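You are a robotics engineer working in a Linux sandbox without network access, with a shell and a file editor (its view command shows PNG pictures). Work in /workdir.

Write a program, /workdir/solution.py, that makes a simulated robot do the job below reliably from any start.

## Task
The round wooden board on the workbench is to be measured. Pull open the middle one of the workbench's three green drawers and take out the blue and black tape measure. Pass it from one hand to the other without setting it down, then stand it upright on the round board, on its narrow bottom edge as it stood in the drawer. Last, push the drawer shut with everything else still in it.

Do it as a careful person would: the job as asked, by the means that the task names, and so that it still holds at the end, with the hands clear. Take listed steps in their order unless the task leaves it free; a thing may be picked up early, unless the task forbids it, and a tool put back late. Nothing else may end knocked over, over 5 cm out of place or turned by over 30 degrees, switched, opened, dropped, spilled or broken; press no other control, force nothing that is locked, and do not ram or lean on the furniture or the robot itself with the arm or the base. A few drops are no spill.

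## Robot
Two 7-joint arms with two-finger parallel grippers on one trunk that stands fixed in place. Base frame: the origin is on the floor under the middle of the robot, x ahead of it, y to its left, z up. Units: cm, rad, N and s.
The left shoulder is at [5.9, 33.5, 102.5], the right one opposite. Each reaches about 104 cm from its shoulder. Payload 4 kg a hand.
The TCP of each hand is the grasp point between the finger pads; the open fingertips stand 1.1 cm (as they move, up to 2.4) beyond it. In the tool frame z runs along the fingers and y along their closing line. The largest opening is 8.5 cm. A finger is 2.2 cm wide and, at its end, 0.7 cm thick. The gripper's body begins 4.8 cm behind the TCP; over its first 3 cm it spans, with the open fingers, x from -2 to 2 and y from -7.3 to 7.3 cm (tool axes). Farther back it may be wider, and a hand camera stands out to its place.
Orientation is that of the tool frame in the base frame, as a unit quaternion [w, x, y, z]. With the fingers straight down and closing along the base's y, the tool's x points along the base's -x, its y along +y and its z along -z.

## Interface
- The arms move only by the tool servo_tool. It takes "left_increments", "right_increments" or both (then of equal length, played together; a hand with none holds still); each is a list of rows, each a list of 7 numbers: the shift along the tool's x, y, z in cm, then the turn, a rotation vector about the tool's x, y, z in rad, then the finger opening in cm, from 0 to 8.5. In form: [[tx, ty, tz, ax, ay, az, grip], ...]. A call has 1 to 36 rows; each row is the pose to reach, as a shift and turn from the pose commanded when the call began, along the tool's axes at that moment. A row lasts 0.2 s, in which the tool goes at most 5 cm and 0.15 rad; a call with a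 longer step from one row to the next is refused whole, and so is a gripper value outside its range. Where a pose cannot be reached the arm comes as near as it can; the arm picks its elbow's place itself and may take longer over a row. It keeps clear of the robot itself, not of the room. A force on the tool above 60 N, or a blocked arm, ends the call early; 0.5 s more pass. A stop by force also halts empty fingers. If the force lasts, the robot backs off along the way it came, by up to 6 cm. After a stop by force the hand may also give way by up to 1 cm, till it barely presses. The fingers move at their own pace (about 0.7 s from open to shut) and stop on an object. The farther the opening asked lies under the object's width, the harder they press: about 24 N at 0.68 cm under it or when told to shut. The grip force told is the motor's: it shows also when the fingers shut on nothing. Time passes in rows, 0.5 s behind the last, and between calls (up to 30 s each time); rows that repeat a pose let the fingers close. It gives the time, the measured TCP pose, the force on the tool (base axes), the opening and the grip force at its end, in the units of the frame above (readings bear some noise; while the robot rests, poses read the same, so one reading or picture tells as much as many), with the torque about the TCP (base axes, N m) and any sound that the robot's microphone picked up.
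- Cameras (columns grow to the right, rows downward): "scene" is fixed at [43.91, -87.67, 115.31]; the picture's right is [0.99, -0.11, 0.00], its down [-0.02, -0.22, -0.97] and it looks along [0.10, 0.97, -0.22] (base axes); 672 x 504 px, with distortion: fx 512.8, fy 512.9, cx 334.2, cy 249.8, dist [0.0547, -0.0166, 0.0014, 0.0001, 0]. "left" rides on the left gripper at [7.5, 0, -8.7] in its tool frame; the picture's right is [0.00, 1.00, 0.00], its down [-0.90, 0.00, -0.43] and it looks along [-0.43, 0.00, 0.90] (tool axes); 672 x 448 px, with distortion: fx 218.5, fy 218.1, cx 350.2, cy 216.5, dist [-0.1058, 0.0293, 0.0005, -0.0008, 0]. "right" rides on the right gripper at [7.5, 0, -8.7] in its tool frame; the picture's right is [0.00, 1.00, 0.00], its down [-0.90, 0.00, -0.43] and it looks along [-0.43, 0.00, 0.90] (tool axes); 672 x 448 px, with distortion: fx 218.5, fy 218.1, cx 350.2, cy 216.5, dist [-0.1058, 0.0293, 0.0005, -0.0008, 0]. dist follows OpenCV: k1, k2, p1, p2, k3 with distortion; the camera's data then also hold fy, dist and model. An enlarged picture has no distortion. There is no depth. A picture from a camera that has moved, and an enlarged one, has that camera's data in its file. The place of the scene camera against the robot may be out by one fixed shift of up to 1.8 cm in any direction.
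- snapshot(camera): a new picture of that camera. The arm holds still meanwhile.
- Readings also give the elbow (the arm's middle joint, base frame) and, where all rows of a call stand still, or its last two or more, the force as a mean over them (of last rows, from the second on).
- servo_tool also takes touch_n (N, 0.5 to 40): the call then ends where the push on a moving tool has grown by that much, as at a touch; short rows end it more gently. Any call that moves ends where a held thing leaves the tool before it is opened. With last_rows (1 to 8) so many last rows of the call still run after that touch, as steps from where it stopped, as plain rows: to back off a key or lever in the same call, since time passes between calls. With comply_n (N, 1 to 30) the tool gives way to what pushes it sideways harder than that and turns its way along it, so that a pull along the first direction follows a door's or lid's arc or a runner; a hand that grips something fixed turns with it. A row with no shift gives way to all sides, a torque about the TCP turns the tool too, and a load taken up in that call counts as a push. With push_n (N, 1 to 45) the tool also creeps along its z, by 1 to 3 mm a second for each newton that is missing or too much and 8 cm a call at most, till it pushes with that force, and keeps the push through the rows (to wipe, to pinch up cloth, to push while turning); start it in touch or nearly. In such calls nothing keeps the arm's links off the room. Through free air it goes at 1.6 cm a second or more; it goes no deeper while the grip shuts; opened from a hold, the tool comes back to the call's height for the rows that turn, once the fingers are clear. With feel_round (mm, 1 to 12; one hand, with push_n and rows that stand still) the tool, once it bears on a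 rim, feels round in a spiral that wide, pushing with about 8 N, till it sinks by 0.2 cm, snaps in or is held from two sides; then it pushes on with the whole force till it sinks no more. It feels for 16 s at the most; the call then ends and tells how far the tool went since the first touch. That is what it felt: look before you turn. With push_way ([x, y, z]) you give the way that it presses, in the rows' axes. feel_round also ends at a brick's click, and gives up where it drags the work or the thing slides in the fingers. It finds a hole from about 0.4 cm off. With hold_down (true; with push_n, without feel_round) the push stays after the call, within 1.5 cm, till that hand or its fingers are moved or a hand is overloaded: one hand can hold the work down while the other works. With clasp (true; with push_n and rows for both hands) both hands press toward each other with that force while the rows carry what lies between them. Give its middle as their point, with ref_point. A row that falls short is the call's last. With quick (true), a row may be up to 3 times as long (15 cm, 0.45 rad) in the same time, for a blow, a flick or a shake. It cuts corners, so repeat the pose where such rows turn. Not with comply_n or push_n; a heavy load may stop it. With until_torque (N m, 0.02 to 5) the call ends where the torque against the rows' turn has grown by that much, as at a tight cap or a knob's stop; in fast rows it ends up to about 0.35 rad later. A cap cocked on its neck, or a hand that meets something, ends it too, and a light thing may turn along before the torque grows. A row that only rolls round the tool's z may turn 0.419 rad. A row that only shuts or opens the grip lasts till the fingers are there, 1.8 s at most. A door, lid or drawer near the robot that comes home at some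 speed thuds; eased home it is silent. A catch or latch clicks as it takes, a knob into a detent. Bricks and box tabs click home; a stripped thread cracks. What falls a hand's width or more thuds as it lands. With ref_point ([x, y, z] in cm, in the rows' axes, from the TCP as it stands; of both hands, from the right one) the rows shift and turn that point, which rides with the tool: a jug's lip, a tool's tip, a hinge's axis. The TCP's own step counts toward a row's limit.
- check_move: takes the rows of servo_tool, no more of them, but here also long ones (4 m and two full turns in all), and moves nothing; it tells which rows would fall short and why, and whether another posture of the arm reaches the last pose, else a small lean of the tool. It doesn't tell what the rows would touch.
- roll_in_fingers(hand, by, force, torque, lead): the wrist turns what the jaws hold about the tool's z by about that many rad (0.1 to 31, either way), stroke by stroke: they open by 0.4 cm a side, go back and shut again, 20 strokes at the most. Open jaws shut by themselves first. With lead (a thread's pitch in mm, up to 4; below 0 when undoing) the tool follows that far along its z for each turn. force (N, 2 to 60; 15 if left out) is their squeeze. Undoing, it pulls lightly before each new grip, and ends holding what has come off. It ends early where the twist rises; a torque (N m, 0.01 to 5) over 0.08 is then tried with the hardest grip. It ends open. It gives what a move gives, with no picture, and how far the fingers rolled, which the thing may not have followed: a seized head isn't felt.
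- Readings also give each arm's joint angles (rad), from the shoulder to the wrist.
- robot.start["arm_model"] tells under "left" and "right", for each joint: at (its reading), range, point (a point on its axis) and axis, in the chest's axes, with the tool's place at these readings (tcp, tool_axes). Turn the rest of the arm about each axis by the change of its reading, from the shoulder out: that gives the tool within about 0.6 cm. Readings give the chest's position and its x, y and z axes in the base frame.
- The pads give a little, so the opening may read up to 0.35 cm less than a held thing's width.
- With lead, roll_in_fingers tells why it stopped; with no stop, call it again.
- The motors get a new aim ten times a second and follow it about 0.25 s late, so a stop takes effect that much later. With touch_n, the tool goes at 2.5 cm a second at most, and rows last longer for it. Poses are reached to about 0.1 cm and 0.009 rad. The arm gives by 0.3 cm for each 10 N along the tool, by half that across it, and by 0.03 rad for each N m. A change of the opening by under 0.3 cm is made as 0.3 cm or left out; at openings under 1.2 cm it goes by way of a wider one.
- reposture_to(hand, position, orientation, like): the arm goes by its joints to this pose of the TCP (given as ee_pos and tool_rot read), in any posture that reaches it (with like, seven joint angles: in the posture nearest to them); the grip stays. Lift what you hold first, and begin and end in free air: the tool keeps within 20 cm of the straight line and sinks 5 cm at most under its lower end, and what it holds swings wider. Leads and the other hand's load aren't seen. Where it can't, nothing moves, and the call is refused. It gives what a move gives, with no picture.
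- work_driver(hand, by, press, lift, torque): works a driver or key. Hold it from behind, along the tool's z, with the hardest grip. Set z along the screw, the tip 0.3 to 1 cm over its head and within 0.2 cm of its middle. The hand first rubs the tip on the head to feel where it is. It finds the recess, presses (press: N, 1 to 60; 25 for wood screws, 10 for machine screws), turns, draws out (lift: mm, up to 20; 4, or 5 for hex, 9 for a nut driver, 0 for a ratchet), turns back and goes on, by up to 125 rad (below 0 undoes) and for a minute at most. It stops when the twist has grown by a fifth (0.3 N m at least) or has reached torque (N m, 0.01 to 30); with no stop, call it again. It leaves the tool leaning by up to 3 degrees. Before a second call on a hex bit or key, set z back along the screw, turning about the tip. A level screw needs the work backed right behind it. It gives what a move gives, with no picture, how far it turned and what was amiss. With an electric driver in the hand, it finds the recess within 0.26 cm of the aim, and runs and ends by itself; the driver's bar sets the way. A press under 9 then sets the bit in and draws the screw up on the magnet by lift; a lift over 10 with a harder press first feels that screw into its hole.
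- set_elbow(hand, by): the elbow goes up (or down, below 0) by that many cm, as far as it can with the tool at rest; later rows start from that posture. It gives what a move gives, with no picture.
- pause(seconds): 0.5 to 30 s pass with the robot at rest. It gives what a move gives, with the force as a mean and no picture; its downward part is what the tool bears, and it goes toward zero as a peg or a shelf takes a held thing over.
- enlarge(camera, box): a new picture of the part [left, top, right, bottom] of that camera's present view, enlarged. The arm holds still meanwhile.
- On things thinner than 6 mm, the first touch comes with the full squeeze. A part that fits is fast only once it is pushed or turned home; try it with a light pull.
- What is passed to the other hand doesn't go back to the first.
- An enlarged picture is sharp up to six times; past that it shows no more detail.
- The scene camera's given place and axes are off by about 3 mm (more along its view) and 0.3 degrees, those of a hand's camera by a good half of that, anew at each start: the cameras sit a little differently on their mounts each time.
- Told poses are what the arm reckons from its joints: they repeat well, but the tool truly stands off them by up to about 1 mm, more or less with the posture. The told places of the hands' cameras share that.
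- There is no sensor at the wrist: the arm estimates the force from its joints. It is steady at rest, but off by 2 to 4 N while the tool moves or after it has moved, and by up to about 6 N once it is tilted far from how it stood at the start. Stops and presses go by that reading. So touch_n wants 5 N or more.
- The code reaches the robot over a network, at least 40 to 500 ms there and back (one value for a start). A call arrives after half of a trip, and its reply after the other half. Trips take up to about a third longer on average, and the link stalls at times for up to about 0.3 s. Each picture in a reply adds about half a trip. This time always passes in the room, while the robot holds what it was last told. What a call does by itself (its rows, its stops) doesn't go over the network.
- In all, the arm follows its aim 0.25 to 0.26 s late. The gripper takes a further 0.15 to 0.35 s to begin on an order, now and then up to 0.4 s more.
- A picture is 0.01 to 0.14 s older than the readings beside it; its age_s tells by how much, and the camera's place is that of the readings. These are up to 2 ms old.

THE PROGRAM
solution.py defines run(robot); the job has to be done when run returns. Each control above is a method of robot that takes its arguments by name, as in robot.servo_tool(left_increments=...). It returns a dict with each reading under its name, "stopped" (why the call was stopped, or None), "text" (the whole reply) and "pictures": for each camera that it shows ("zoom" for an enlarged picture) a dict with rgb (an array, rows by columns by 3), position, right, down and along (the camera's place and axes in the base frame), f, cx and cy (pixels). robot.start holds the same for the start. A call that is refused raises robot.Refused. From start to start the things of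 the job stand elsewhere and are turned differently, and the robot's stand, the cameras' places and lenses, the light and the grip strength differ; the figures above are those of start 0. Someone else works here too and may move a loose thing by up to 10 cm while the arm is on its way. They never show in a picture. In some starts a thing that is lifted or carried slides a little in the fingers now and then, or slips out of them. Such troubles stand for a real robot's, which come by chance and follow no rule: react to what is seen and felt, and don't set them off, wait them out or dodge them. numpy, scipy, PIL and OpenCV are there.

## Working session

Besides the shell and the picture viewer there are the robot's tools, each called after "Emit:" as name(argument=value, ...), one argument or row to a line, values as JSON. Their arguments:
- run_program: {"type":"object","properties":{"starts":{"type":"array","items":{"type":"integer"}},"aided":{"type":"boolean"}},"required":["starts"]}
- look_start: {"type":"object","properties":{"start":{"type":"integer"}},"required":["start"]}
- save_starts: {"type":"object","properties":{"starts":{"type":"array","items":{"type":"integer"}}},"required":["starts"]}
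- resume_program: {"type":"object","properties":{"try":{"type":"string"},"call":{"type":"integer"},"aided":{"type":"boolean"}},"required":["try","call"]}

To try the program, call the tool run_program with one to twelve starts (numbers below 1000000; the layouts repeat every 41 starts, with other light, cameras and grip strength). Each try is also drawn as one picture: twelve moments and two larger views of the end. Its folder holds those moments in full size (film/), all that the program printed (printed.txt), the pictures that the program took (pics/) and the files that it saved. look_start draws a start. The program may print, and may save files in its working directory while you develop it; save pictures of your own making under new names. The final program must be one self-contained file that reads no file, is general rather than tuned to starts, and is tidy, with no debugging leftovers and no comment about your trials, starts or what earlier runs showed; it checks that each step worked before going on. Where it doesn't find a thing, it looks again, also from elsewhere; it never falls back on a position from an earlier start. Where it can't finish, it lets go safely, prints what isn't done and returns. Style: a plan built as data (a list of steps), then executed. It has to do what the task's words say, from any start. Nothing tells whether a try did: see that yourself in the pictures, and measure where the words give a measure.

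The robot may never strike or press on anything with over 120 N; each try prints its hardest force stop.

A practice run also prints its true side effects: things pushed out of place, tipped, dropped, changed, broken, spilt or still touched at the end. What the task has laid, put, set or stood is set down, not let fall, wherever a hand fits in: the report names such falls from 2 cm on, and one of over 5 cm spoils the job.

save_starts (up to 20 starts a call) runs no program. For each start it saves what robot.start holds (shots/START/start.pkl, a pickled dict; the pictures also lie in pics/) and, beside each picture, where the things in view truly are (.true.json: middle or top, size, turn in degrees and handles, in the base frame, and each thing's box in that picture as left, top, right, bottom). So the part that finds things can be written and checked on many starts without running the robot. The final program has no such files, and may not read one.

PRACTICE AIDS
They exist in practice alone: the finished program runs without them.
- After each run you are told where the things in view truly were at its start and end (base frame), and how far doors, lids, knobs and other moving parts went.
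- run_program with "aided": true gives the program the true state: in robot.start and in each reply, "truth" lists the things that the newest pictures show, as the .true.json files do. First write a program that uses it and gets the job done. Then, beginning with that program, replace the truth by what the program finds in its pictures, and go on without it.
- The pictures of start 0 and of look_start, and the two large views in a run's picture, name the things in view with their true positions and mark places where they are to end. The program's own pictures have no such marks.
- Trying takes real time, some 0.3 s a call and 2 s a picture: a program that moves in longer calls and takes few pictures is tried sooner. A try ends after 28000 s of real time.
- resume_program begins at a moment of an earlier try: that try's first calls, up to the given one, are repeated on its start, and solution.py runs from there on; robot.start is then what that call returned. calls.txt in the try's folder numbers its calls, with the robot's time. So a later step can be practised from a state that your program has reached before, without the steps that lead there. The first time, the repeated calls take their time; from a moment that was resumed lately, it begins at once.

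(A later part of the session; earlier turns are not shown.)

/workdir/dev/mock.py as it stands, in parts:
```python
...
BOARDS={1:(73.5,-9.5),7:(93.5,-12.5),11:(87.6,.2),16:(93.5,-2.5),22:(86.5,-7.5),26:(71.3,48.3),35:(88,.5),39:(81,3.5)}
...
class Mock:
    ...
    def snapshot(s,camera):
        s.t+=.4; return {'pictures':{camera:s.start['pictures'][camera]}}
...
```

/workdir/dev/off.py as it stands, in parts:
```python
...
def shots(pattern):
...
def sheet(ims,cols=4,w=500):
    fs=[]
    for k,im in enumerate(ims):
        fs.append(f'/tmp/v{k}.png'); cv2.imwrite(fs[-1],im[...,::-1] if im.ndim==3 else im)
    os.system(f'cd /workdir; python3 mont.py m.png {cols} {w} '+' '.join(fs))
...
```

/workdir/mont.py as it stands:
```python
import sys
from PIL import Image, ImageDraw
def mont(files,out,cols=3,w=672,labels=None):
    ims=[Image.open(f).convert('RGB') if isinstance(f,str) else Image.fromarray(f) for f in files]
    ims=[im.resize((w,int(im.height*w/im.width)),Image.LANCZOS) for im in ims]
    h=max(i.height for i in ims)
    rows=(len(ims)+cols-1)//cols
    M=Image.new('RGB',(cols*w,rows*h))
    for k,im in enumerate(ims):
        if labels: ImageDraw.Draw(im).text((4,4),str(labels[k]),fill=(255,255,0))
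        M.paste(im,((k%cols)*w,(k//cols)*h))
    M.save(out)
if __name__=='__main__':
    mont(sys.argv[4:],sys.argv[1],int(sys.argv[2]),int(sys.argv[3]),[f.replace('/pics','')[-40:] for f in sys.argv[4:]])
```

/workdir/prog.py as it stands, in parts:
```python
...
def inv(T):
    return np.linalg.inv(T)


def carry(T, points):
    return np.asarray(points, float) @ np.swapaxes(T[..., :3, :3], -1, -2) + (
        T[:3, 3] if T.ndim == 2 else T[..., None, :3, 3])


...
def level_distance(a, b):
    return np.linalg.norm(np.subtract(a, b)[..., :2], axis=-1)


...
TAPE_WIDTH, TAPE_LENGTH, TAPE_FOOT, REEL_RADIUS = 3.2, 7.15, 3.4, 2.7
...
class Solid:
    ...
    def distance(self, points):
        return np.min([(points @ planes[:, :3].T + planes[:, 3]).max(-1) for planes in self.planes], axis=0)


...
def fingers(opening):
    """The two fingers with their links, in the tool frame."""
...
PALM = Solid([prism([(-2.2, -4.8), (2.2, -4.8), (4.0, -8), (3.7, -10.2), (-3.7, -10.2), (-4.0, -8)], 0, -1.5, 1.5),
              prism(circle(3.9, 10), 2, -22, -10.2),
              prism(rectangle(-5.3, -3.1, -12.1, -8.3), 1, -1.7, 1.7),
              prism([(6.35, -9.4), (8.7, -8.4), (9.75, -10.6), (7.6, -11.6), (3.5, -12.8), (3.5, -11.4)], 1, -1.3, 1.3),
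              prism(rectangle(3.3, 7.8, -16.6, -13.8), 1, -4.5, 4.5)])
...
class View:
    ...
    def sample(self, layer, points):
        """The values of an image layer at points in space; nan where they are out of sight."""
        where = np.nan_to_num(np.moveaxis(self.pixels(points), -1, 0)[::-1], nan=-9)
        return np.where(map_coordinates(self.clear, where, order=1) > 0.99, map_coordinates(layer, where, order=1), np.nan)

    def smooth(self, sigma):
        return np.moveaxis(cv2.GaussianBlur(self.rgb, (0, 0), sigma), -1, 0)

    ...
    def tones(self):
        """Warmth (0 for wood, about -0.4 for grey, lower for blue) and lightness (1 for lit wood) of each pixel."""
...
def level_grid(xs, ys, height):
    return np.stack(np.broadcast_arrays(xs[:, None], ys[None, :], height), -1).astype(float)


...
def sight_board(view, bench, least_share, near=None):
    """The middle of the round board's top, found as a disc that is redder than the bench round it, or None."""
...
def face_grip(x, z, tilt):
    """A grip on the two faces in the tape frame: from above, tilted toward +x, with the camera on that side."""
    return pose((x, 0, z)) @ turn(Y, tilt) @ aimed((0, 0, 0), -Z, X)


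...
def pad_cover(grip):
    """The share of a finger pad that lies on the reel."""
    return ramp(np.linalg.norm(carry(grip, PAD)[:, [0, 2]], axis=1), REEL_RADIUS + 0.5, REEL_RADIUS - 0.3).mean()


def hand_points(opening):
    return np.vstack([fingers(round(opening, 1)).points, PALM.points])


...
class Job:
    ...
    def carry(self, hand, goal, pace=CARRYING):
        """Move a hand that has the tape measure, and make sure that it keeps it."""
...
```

```bash
cd /workdir; grep -v "^    " runs/016_start38/log.txt | head -14 | cut -c1-150; grep -E "^    (1[0-9]|2[0-2]) " runs/016_start38/log.txt | sed 's/G=.*//'; cat > t3.py <<'E'
import sys,json; sys.path[:0]=['/workdir','/workdir/dev']
from prog import *
def sg(held_by,tilt):
    first = fingers(TAPE_WIDTH + 1.6); second = hand_points(6.0)[::2]
    grips = [(face_grip(x, z, -tilt),x,z) for x, z in product(np.arange(-3.6, -1.1, 0.3), np.arange(-1.5, 0.7, 0.3))]
    for grip,x,z in sorted(grips, key=lambda grip: -pad_cover(grip[0])):
        points = carry(grip, second)
        if points[:, 2].min() < 0.7 - TAPE_FOOT: continue
        points = carry(inv(held_by), np.vstack([points, carry(grip, fingers(TAPE_WIDTH).points)]))
        if first.distance(points).min() > 0.6 and PALM.distance(points).min() > 1.2: return f'{pad_cover(grip):.2f}({x:.1f},{z:.1f})'
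for x,z,t in ((1,2.6,0),(.2,2.6,0),(.2,3.5,0),(1,3.3,0),(1,2.6,15),(.2,2.6,30),(1,2.9,30),(.2,2.1,0),(.2,2.6,-10)):
    print(x,z,t,[sg(face_grip(x,z,t),k) for k in (48,54,60,66,72)])
E
python3 t3.py
```

```text
[0 0s] == find the workbench
[0 0s] == find the round board
[2 4s] see_board False 0.5 None 
[4 6s] see_board False 0.5 None 
[8 17s] see_board True 0.5 [72.31 -2.61 87.  ] 
[8 17s] == pull the middle drawer open
[21 51s] see_drawer True s=22.42 
[21 51s] see_tape [10.42 11.33 72.  ] -78 up=1 
[21 51s] == open it as far as is needed
[21 51s] == take the tape measure out
[27 72s] see_tape [10.77 11.15 72.  ] -79 up=1 
[33 86s] == pass it to the other hand
[38 96s] see_hold moved [-0.29 -0.16 -1.29]  prior 
[44 110s] == stand it on the round board
    10 serv r p=[47.1   7.92 75.33] w=8.5,3.43 
    11 serv r p=[50.72  8.1  72.81] w=8.5,3.43 
    12 serv r p=[50.79  8.11 72.93] w=8.5,0.97 
    13 serv r p=[43.21  8.11 72.92] w=8.5,0.97 
    14 serv r p=[28.44  8.08 73.26] w=8.5,0.97 
    15 serv r p=[28.45  8.08 73.27] w=8.5,3.24 
    16 serv r p=[25.98  8.13 77.07] w=8.5,3.24 
    17 serv r p=[26.03  8.01 85.95] w=8.5,3.24 
    18 repo l p=[ 24.96  66.45 109.97] w=8.5,3.24 
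    19 serv r p=[42.03  8.14 92.76] w=8.5,3.24 
    20 serv r p=[42.03  8.14 92.76] w=8.5,8.5 
    22 serv r p=[ 43.93 -33.54 109.83] w=8.5,8.5 
1 2.6 0 [None, None, '0.59(-2.7,-0.3)', '0.67(-2.4,-0.6)', '0.46(-3.3,0.3)']
0.2 2.6 0 [None, None, '0.29(-3.6,-0.3)', '0.38(-3.3,-0.6)', None]
0.2 3.5 0 [None, None, '0.34(-3.6,0.6)', '0.70(-2.4,-0.3)', '0.62(-2.7,0.0)']
1 3.3 0 [None, None, '0.61(-2.7,0.0)', '0.94(-1.5,-0.3)', '0.62(-2.7,0.0)']
1 2.6 15 ['0.48(-3.0,0.3)', '0.76(-2.1,-0.6)', '0.77(-2.1,-0.6)', '0.86(-1.8,-0.6)', None]
0.2 2.6 30 ['0.55(-2.7,-0.3)', '0.64(-2.4,-0.6)', '0.77(-2.1,-0.6)', '0.57(-2.7,-0.6)', None]
1 2.9 30 ['0.88(-1.8,-0.3)', '0.95(-1.5,-0.3)', '0.95(-1.5,-0.3)', '0.97(-1.2,-0.6)', '0.62(-2.7,0.0)']
0.2 2.1 0 [None, None, None, None, None]
0.2 2.6 -10 [None, None, None, None, None]
```

```bash
cd /workdir; ls runs/016_start38/pics/*.png | head -7; python3 mont.py m.png 3 600 $(ls runs/016_start38/pics/*.png | grep -v /000_ | head -3)
```

```text
runs/016_start38/pics/000_left.png
runs/016_start38/pics/000_right.png
runs/016_start38/pics/000_scene.png
runs/016_start38/pics/002_right.png
runs/016_start38/pics/005_right.png
runs/016_start38/pics/010_left.png
runs/016_start38/pics/028_right.png
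```

View /workdir/m.png

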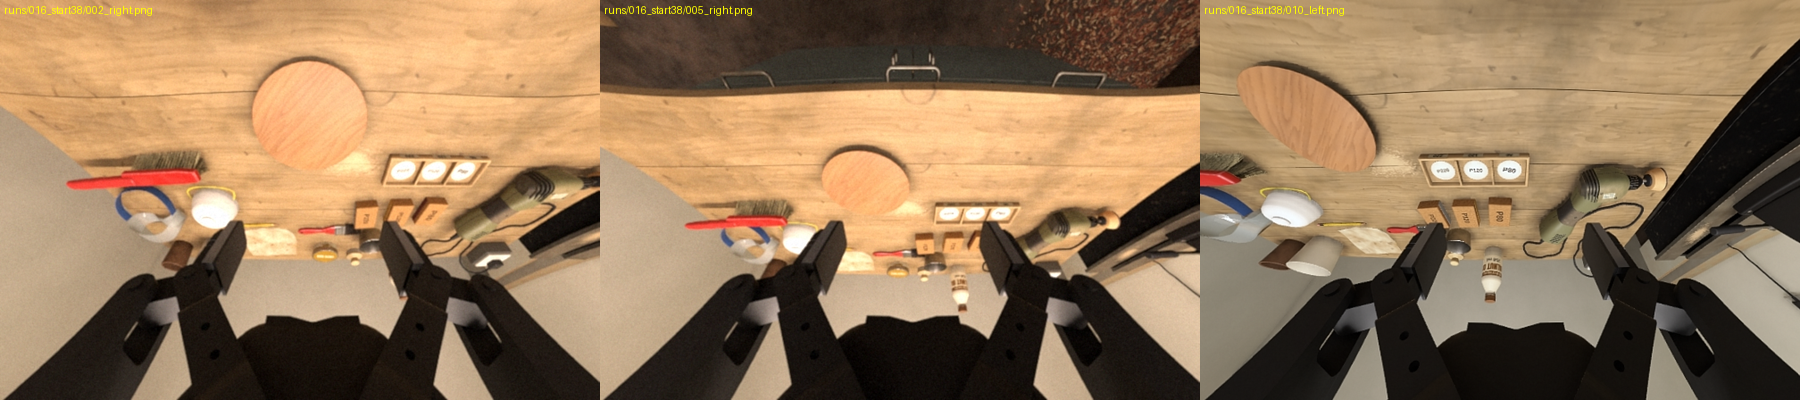

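```bash
cd /workdir; cat > t3.py <<'E'
import sys; sys.path[:0]=['/workdir','/workdir/dev']
from off import *
ims=[]
S=list(shots('016_start38'))
for s in (S[0],S[2],S[-3]):
    v=s['view']; r,g,b=np.log(v.smooth(0.8)+6); w,l=v.tones(); wood=(w>-.2)&(l>.45)
    print(s['name'],(v.rgb[...,0][wood]>250).mean(), np.median(v.rgb[wood],0))
    ims.append(s['pic']['rgb'])
    for a in (0.75,0.4,0):
        f=a*r-g+(1-a)*b; f=f-np.median(f[wood]); ims.append(np.uint8(np.clip(128+f*1000,0,255)*wood))
sheet(ims,4,450)
E
python3 t3.py
```

```text
016_start38/002_right 0.1993759394204608 [232. 175. 118.]
016_start38/010_left 2.5865692392253226e-05 [182. 150. 109.]
016_start38/075_left 0.008758260035662376 [201. 167. 123.]
```

View /workdir/m.png

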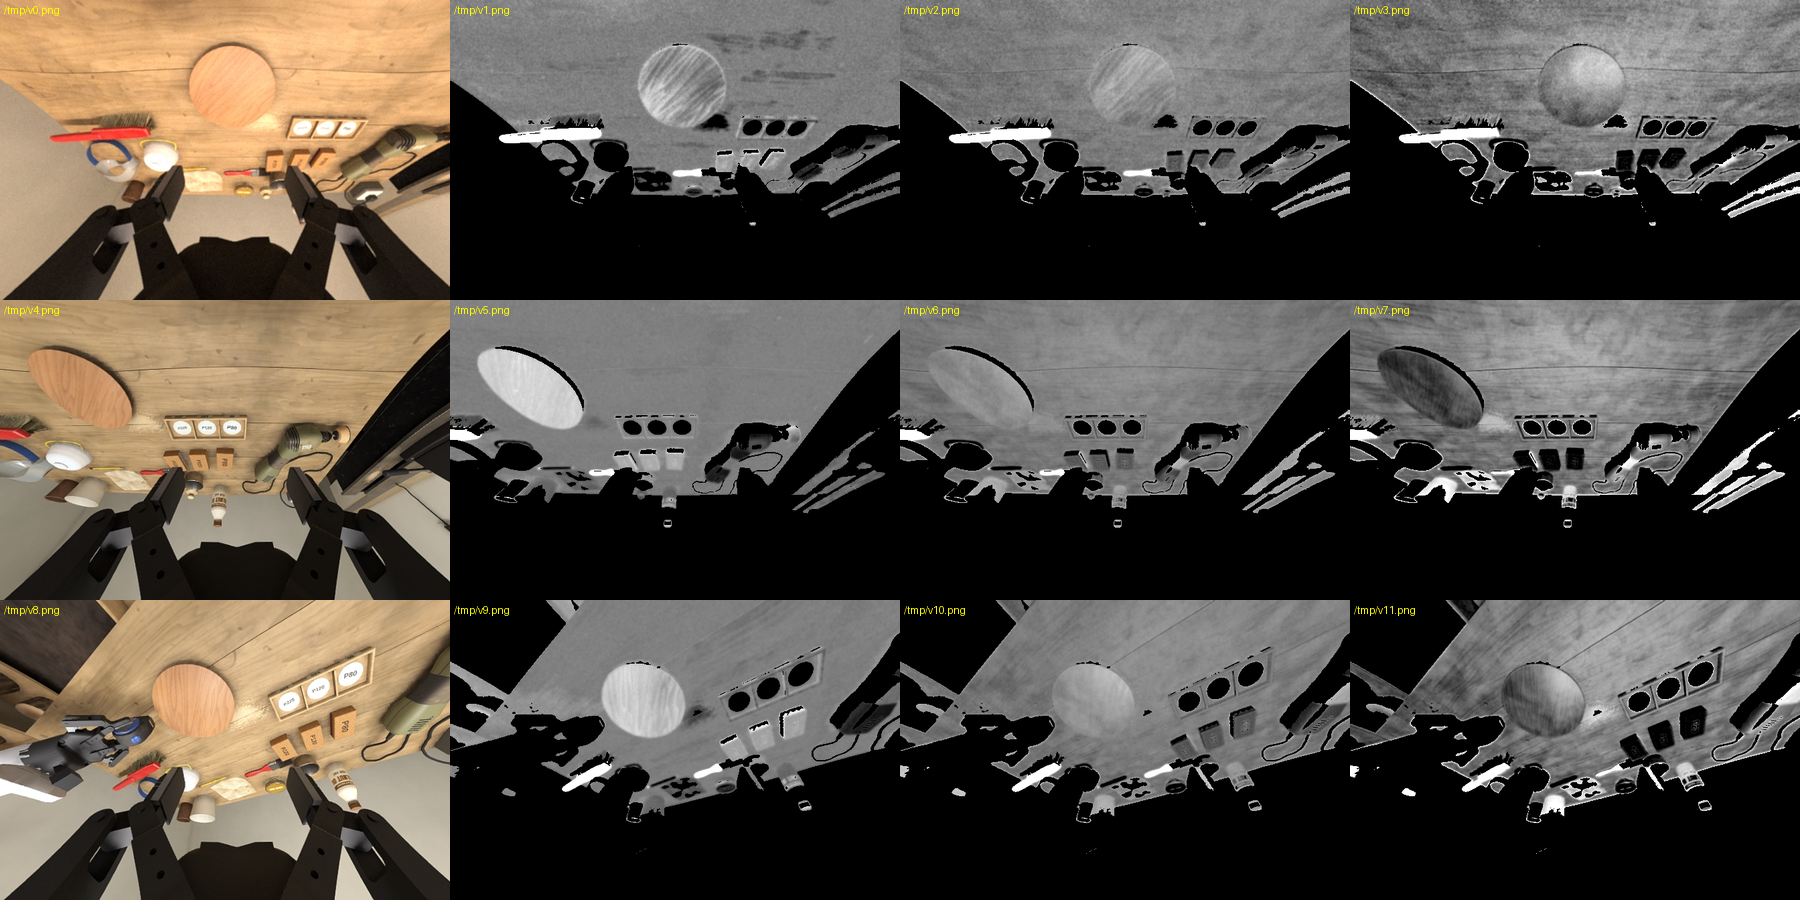

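```bash
cd /workdir; cat > t5.py <<'E'
import sys,re; sys.path[:0]=['/workdir','/workdir/dev']
from off import *
from mock import BOARDS
BO={}
for i in range(41): BO[i]=BOARDS[i]
for i,p in {1:(73.5,-9.5),22:(86.8,-7.3),35:(89,.8),39:(81.3,3.8)}.items(): BO[i]=np.array([*p,87])
rows=[]
gains=[float(g) for g in sys.argv[2].split(',')]
for s in shots(sys.argv[1]):
    if s['step'] not in ('find the round board','stand it on the round board'): continue
    n=int(re.search(r'start(\d+)',s['name'])[1]); t=s['true']('board'); true=np.array(t['centre']) if t else BO[n%41]
    v=s['view']; rgb0=v.rgb.copy(); out=[]
    grid=true*(1,1,0)+level_grid(np.arange(-9,9.1),np.arange(-9,9.1),87); grid=grid[level_distance(grid,true)<9.9]
    vals=v.sample(v.rgb[...,0],grid); seen=(vals>60).mean(); clip=(vals>250).mean()
    first=s['step'].startswith('find')
    for g in gains:
        v.rgb=np.clip(rgb0*g,0,255)
        b=sight_board(v,s['known']['bench'],0.5 if first else 0.15,None if first else true)
        out.append(np.nan if b is None else level_distance(b,true))
    rows.append((first,seen,clip,*out))
    if not (np.array(out)<1.5).all() and seen>0.3 or np.nanmax([0,*out])>2: print(s['name'],first,f'seen {seen:.2f} clip {clip:.2f}',np.array(out))
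R=np.array(rows,float); print(len(R),'clip percentiles',np.percentile(R[:,2],[50,80,90,95,100]))
for f in (1,0):
    k=(R[:,0]==f)&(R[:,1]>0.3); print(f,k.sum(),'found',np.isfinite(R[k,3:]).mean(0),'bad',(R[k,3:]>2).sum(0))
E
timeout 500 python3 t5.py '01[456]*' 1,1.2 | tail -40
```

```text
015_start28/075_right False seen 0.94 clip 0.10 [0.36  nan]
015_start29/002_left True seen 1.00 clip 0.00 [0.55  nan]
015_start29/062_right False seen 0.94 clip 0.00 [0.34  nan]
015_start30/055_right False seen 0.86 clip 0.00 [0.31  nan]
015_start30/067_right False seen 0.94 clip 0.28 [0.31  nan]
015_start32/121_right False seen 0.31 clip 0.00 [0.33  nan]
015_start33/060_right False seen 0.94 clip 0.17 [0.3 nan]
015_start33/072_right False seen 0.94 clip 0.13 [0.3 nan]
015_start35/002_left True seen 1.00 clip 0.00 [0.39  nan]
015_start36/070_right False seen 0.90 clip 0.00 [0.41  nan]
015_start36/081_right False seen 0.95 clip 0.00 [0.41  nan]
015_start37/053_right False seen 0.94 clip 0.12 [0.37  nan]
015_start37/065_right False seen 0.94 clip 0.04 [0.22  nan]
015_start55/060_right False seen 0.94 clip 0.23 [0.77  nan]
015_start55/072_right False seen 0.94 clip 0.17 [0.27  nan]
016_start10282/091_right False seen 0.94 clip 0.21 [0.2 nan]
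016_start10282/093_right False seen 0.30 clip 0.06 [0.72  nan]
016_start10282/101_right False seen 0.96 clip 0.30 [0.2 nan]
016_start1053/077_right False seen 0.87 clip 0.00 [0.59  nan]
016_start1053/088_right False seen 0.92 clip 0.00 [0.2 nan]
016_start32/088_right False seen 0.93 clip 0.02 [0.33  nan]
016_start32/099_right False seen 0.93 clip 0.00 [0.12  nan]
016_start34/111_right False seen 0.94 clip 0.00 [0.16  nan]
016_start34/113_right False seen 0.34 clip 0.00 [0.16  nan]
016_start34/121_right False seen 0.97 clip 0.11 [0.16  nan]
016_start38/002_right True seen 1.00 clip 0.92 [nan nan]
016_start38/005_right True seen 1.00 clip 0.96 [nan nan]
016_start38/065_right False seen 0.94 clip 0.61 [0.36  nan]
016_start38/068_right False seen 0.36 clip 0.15 [nan nan]
016_start38/070_right False seen 0.99 clip 0.87 [nan nan]
016_start38/072_right False seen 0.96 clip 0.67 [nan nan]
016_start38/075_left False seen 1.00 clip 0.00 [0.21  nan]
016_start38/078_right False seen 0.36 clip 0.14 [0.21  nan]
016_start38/087_right False seen 0.97 clip 0.59 [0.36  nan]
016_start73/087_right False seen 0.96 clip 0.18 [0.29  nan]
016_start73/089_right False seen 0.31 clip 0.07 [nan nan]
016_start73/098_right False seen 0.96 clip 0.03 [0.29  nan]
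130 clip percentiles [0.   0.04 0.17 0.3  0.96]
1 36 found [0.94 0.83] bad [0 0]
0 79 found [0.95 0.41] bad [0 0]
```

```bash
cd /workdir; python3 - <<'E'
import glob,numpy as np
from PIL import Image
for d in ('016_start38','016_start73','016_start10282'):
    for f in sorted(glob.glob(f'runs/{d}/pics/*.png')):
        im=np.array(Image.open(f).convert('RGB')).astype(float); g=im.mean(2)
        print(f[9:].replace('/pics',''),f'{g.mean():.0f} p50 {np.median(g):.0f} p90 {np.percentile(g,90):.0f} p98 {np.percentile(g,98):.0f} palm {im[400:440,300:380].mean():.1f} clipR {(im[...,0]>252).mean():.2f}')
E
cat > solution.py <<'E'
import numpy as np
def run(robot):
    p=robot.snapshot(camera='right')['pictures']['right']; print(p['rgb'][100:160,320:380].mean((0,1)))
    for box in ([240,20,460,240],[140,0,560,280]):
        r=robot.enlarge(camera='right',box=box); z=r['pictures']['zoom']; print({k:v for k,v in z.items() if k!='rgb'},z['rgb'].shape); h,w,_=z['rgb'].shape; print(z['rgb'][int(h*.4):int(h*.6),int(w*.4):int(w*.6)].mean((0,1)))
E
```

```text
start38/000_left.png 70 p50 47 p90 169 p98 188 palm 24.4 clipR 0.00
start38/000_right.png 87 p50 65 p90 179 p98 195 palm 24.9 clipR 0.03
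start38/000_scene.png 97 p50 92 p90 167 p98 211 palm 36.6 clipR 0.00
start38/002_right.png 135 p50 163 p90 192 p98 204 palm 14.5 clipR 0.10
start38/005_right.png 111 p50 125 p90 193 p98 204 palm 10.8 clipR 0.09
start38/010_left.png 108 p50 138 p90 161 p98 183 palm 14.0 clipR 0.00
start38/028_right.png 84 p50 68 p90 186 p98 200 palm 15.8 clipR 0.06
start38/037_left.png 63 p50 52 p90 143 p98 182 palm 20.4 clipR 0.00
start38/051_right.png 92 p50 76 p90 172 p98 185 palm 78.8 clipR 0.01
start38/052_left.png 102 p50 117 p90 164 p98 197 palm 22.9 clipR 0.00
start38/065_right.png 122 p50 137 p90 189 p98 219 palm 87.0 clipR 0.08
start38/068_right.png 130 p50 154 p90 196 p98 214 palm 84.8 clipR 0.12
start38/070_right.png 118 p50 114 p90 193 p98 229 palm 93.2 clipR 0.11
start38/072_right.png 125 p50 140 p90 193 p98 224 palm 89.7 clipR 0.11
start38/075_left.png 122 p50 152 p90 185 p98 222 palm 22.3 clipR 0.02
start38/078_right.png 129 p50 153 p90 195 p98 212 palm 84.0 clipR 0.11
start38/087_right.png 122 p50 135 p90 196 p98 238 palm 100.6 clipR 0.10
start73/000_left.png 66 p50 46 p90 160 p98 174 palm 19.7 clipR 0.00
start73/000_right.png 88 p50 66 p90 183 p98 200 palm 26.5 clipR 0.01
start73/000_scene.png 105 p50 128 p90 186 p98 212 palm 42.1 clipR 0.00
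start73/002_left.png 116 p50 138 p90 165 p98 180 palm 11.3 clipR 0.00
start73/021_right.png 78 p50 63 p90 171 p98 191 palm 15.3 clipR 0.00
start73/037_right.png 70 p50 55 p90 160 p98 189 palm 13.9 clipR 0.00
start73/043_left.png 76 p50 64 p90 168 p98 182 palm 23.1 clipR 0.00
start73/054_left.png 73 p50 60 p90 161 p98 175 palm 21.0 clipR 0.00
start73/059_left.png 67 p50 52 p90 140 p98 169 palm 24.0 clipR 0.00
start73/073_right.png 117 p50 104 p90 208 p98 226 palm 106.4 clipR 0.14
start73/074_left.png 122 p50 136 p90 191 p98 226 palm 28.6 clipR 0.00
start73/087_right.png 144 p50 167 p90 197 p98 238 palm 89.2 clipR 0.03
start73/089_right.png 157 p50 180 p90 216 p98 255 palm 81.3 clipR 0.11
start73/098_right.png 141 p50 163 p90 194 p98 233 palm 85.8 clipR 0.02
start10282/000_left.png 61 p50 42 p90 148 p98 165 palm 15.9 clipR 0.00
start10282/000_right.png 82 p50 60 p90 168 p98 184 palm 24.8 clipR 0.00
start10282/000_scene.png 99 p50 100 p90 174 p98 197 palm 42.4 clipR 0.00
start10282/004_left.png 109 p50 128 p90 158 p98 172 palm 9.4 clipR 0.00
start10282/023_right.png 73 p50 58 p90 162 p98 180 palm 12.7 clipR 0.00
start10282/039_right.png 72 p50 56 p90 164 p98 192 palm 13.7 clipR 0.01
start10282/045_left.png 75 p50 63 p90 167 p98 181 palm 21.0 clipR 0.01
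start10282/056_left.png 68 p50 56 p90 149 p98 162 palm 17.3 clipR 0.00
start10282/063_left.png 57 p50 45 p90 121 p98 151 palm 17.6 clipR 0.00
start10282/077_right.png 98 p50 87 p90 177 p98 192 palm 88.2 clipR 0.01
start10282/078_left.png 108 p50 119 p90 174 p98 204 palm 23.6 clipR 0.01
start10282/091_right.png 142 p50 162 p90 192 p98 235 palm 87.9 clipR 0.04
start10282/093_right.png 147 p50 166 p90 200 p98 254 palm 73.2 clipR 0.08
start10282/101_right.png 144 p50 165 p90 197 p98 236 palm 94.5 clipR 0.06
```

Emit:
resume_program(
  try="016_start38",
  call=1,
)

```text
start 38: the program ran to its end; ended at 4 s after 3 calls; force stops 0; side effects: none; picture: runs/017_start38/film.png
truly, at the start (base frame, cm): measuring drawer middle [71.9, 8.0, 71.5], slid to 0.0 (shut 0.0, open 32.0); cherry cheese board middle [72.5, -2.7, 86.0], turned -46.0 degrees
truly, at the end (base frame, cm): measuring drawer middle [71.9, 8.0, 71.5], slid to 0.0 (shut 0.0, open 32.0); cherry cheese board middle [72.5, -2.7, 86.0], turned -46.0 degrees; sanding disc middle [83.5, 17.8, 85.6], turned -82.0 degrees; sanding disc middle [83.5, 25.0, 85.6], turned -91.0 degrees; disc tray middle [83.5, 25.0, 85.9], turned 90.0 degrees; hand brush middle [81.5, -38.9, 88.9], turned 92.0 degrees; sanding block middle [98.2, 11.9, 86.4], turned -174.0 degrees
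truly, parts that move: measuring drawer slides from 0 (shut) to 320 (open) mm: 0 at the start, 0 to 0 on the way, 0 at the end
[253.9875     191.04777778 134.56861111]
{'position': array([ 56.84,  -2.08, 118.67]), 'right': array([3.e-03, 1.e+00, 9.e-04]), 'down': array([ 0.6999, -0.0027,  0.7143]), 'along': array([ 0.7143, -0.0015, -0.6999]), 'f': 407.0, 'cx': 335.7, 'cy': 402.9, 'age_s': 0.02} (448, 672, 3)
[227.61922597 157.70919684 110.61697878]
{'position': array([ 56.84,  -2.08, 118.67]), 'right': array([3.e-03, 1.e+00, 8.e-04]), 'down': array([ 0.6999, -0.0026,  0.7143]), 'along': array([ 0.7143, -0.0016, -0.6999]), 'f': 317.4, 'cx': 335.1, 'cy': 346.9, 'age_s': 0.04} (448, 672, 3)
[247.05093633 171.74207241 118.75472326]
```

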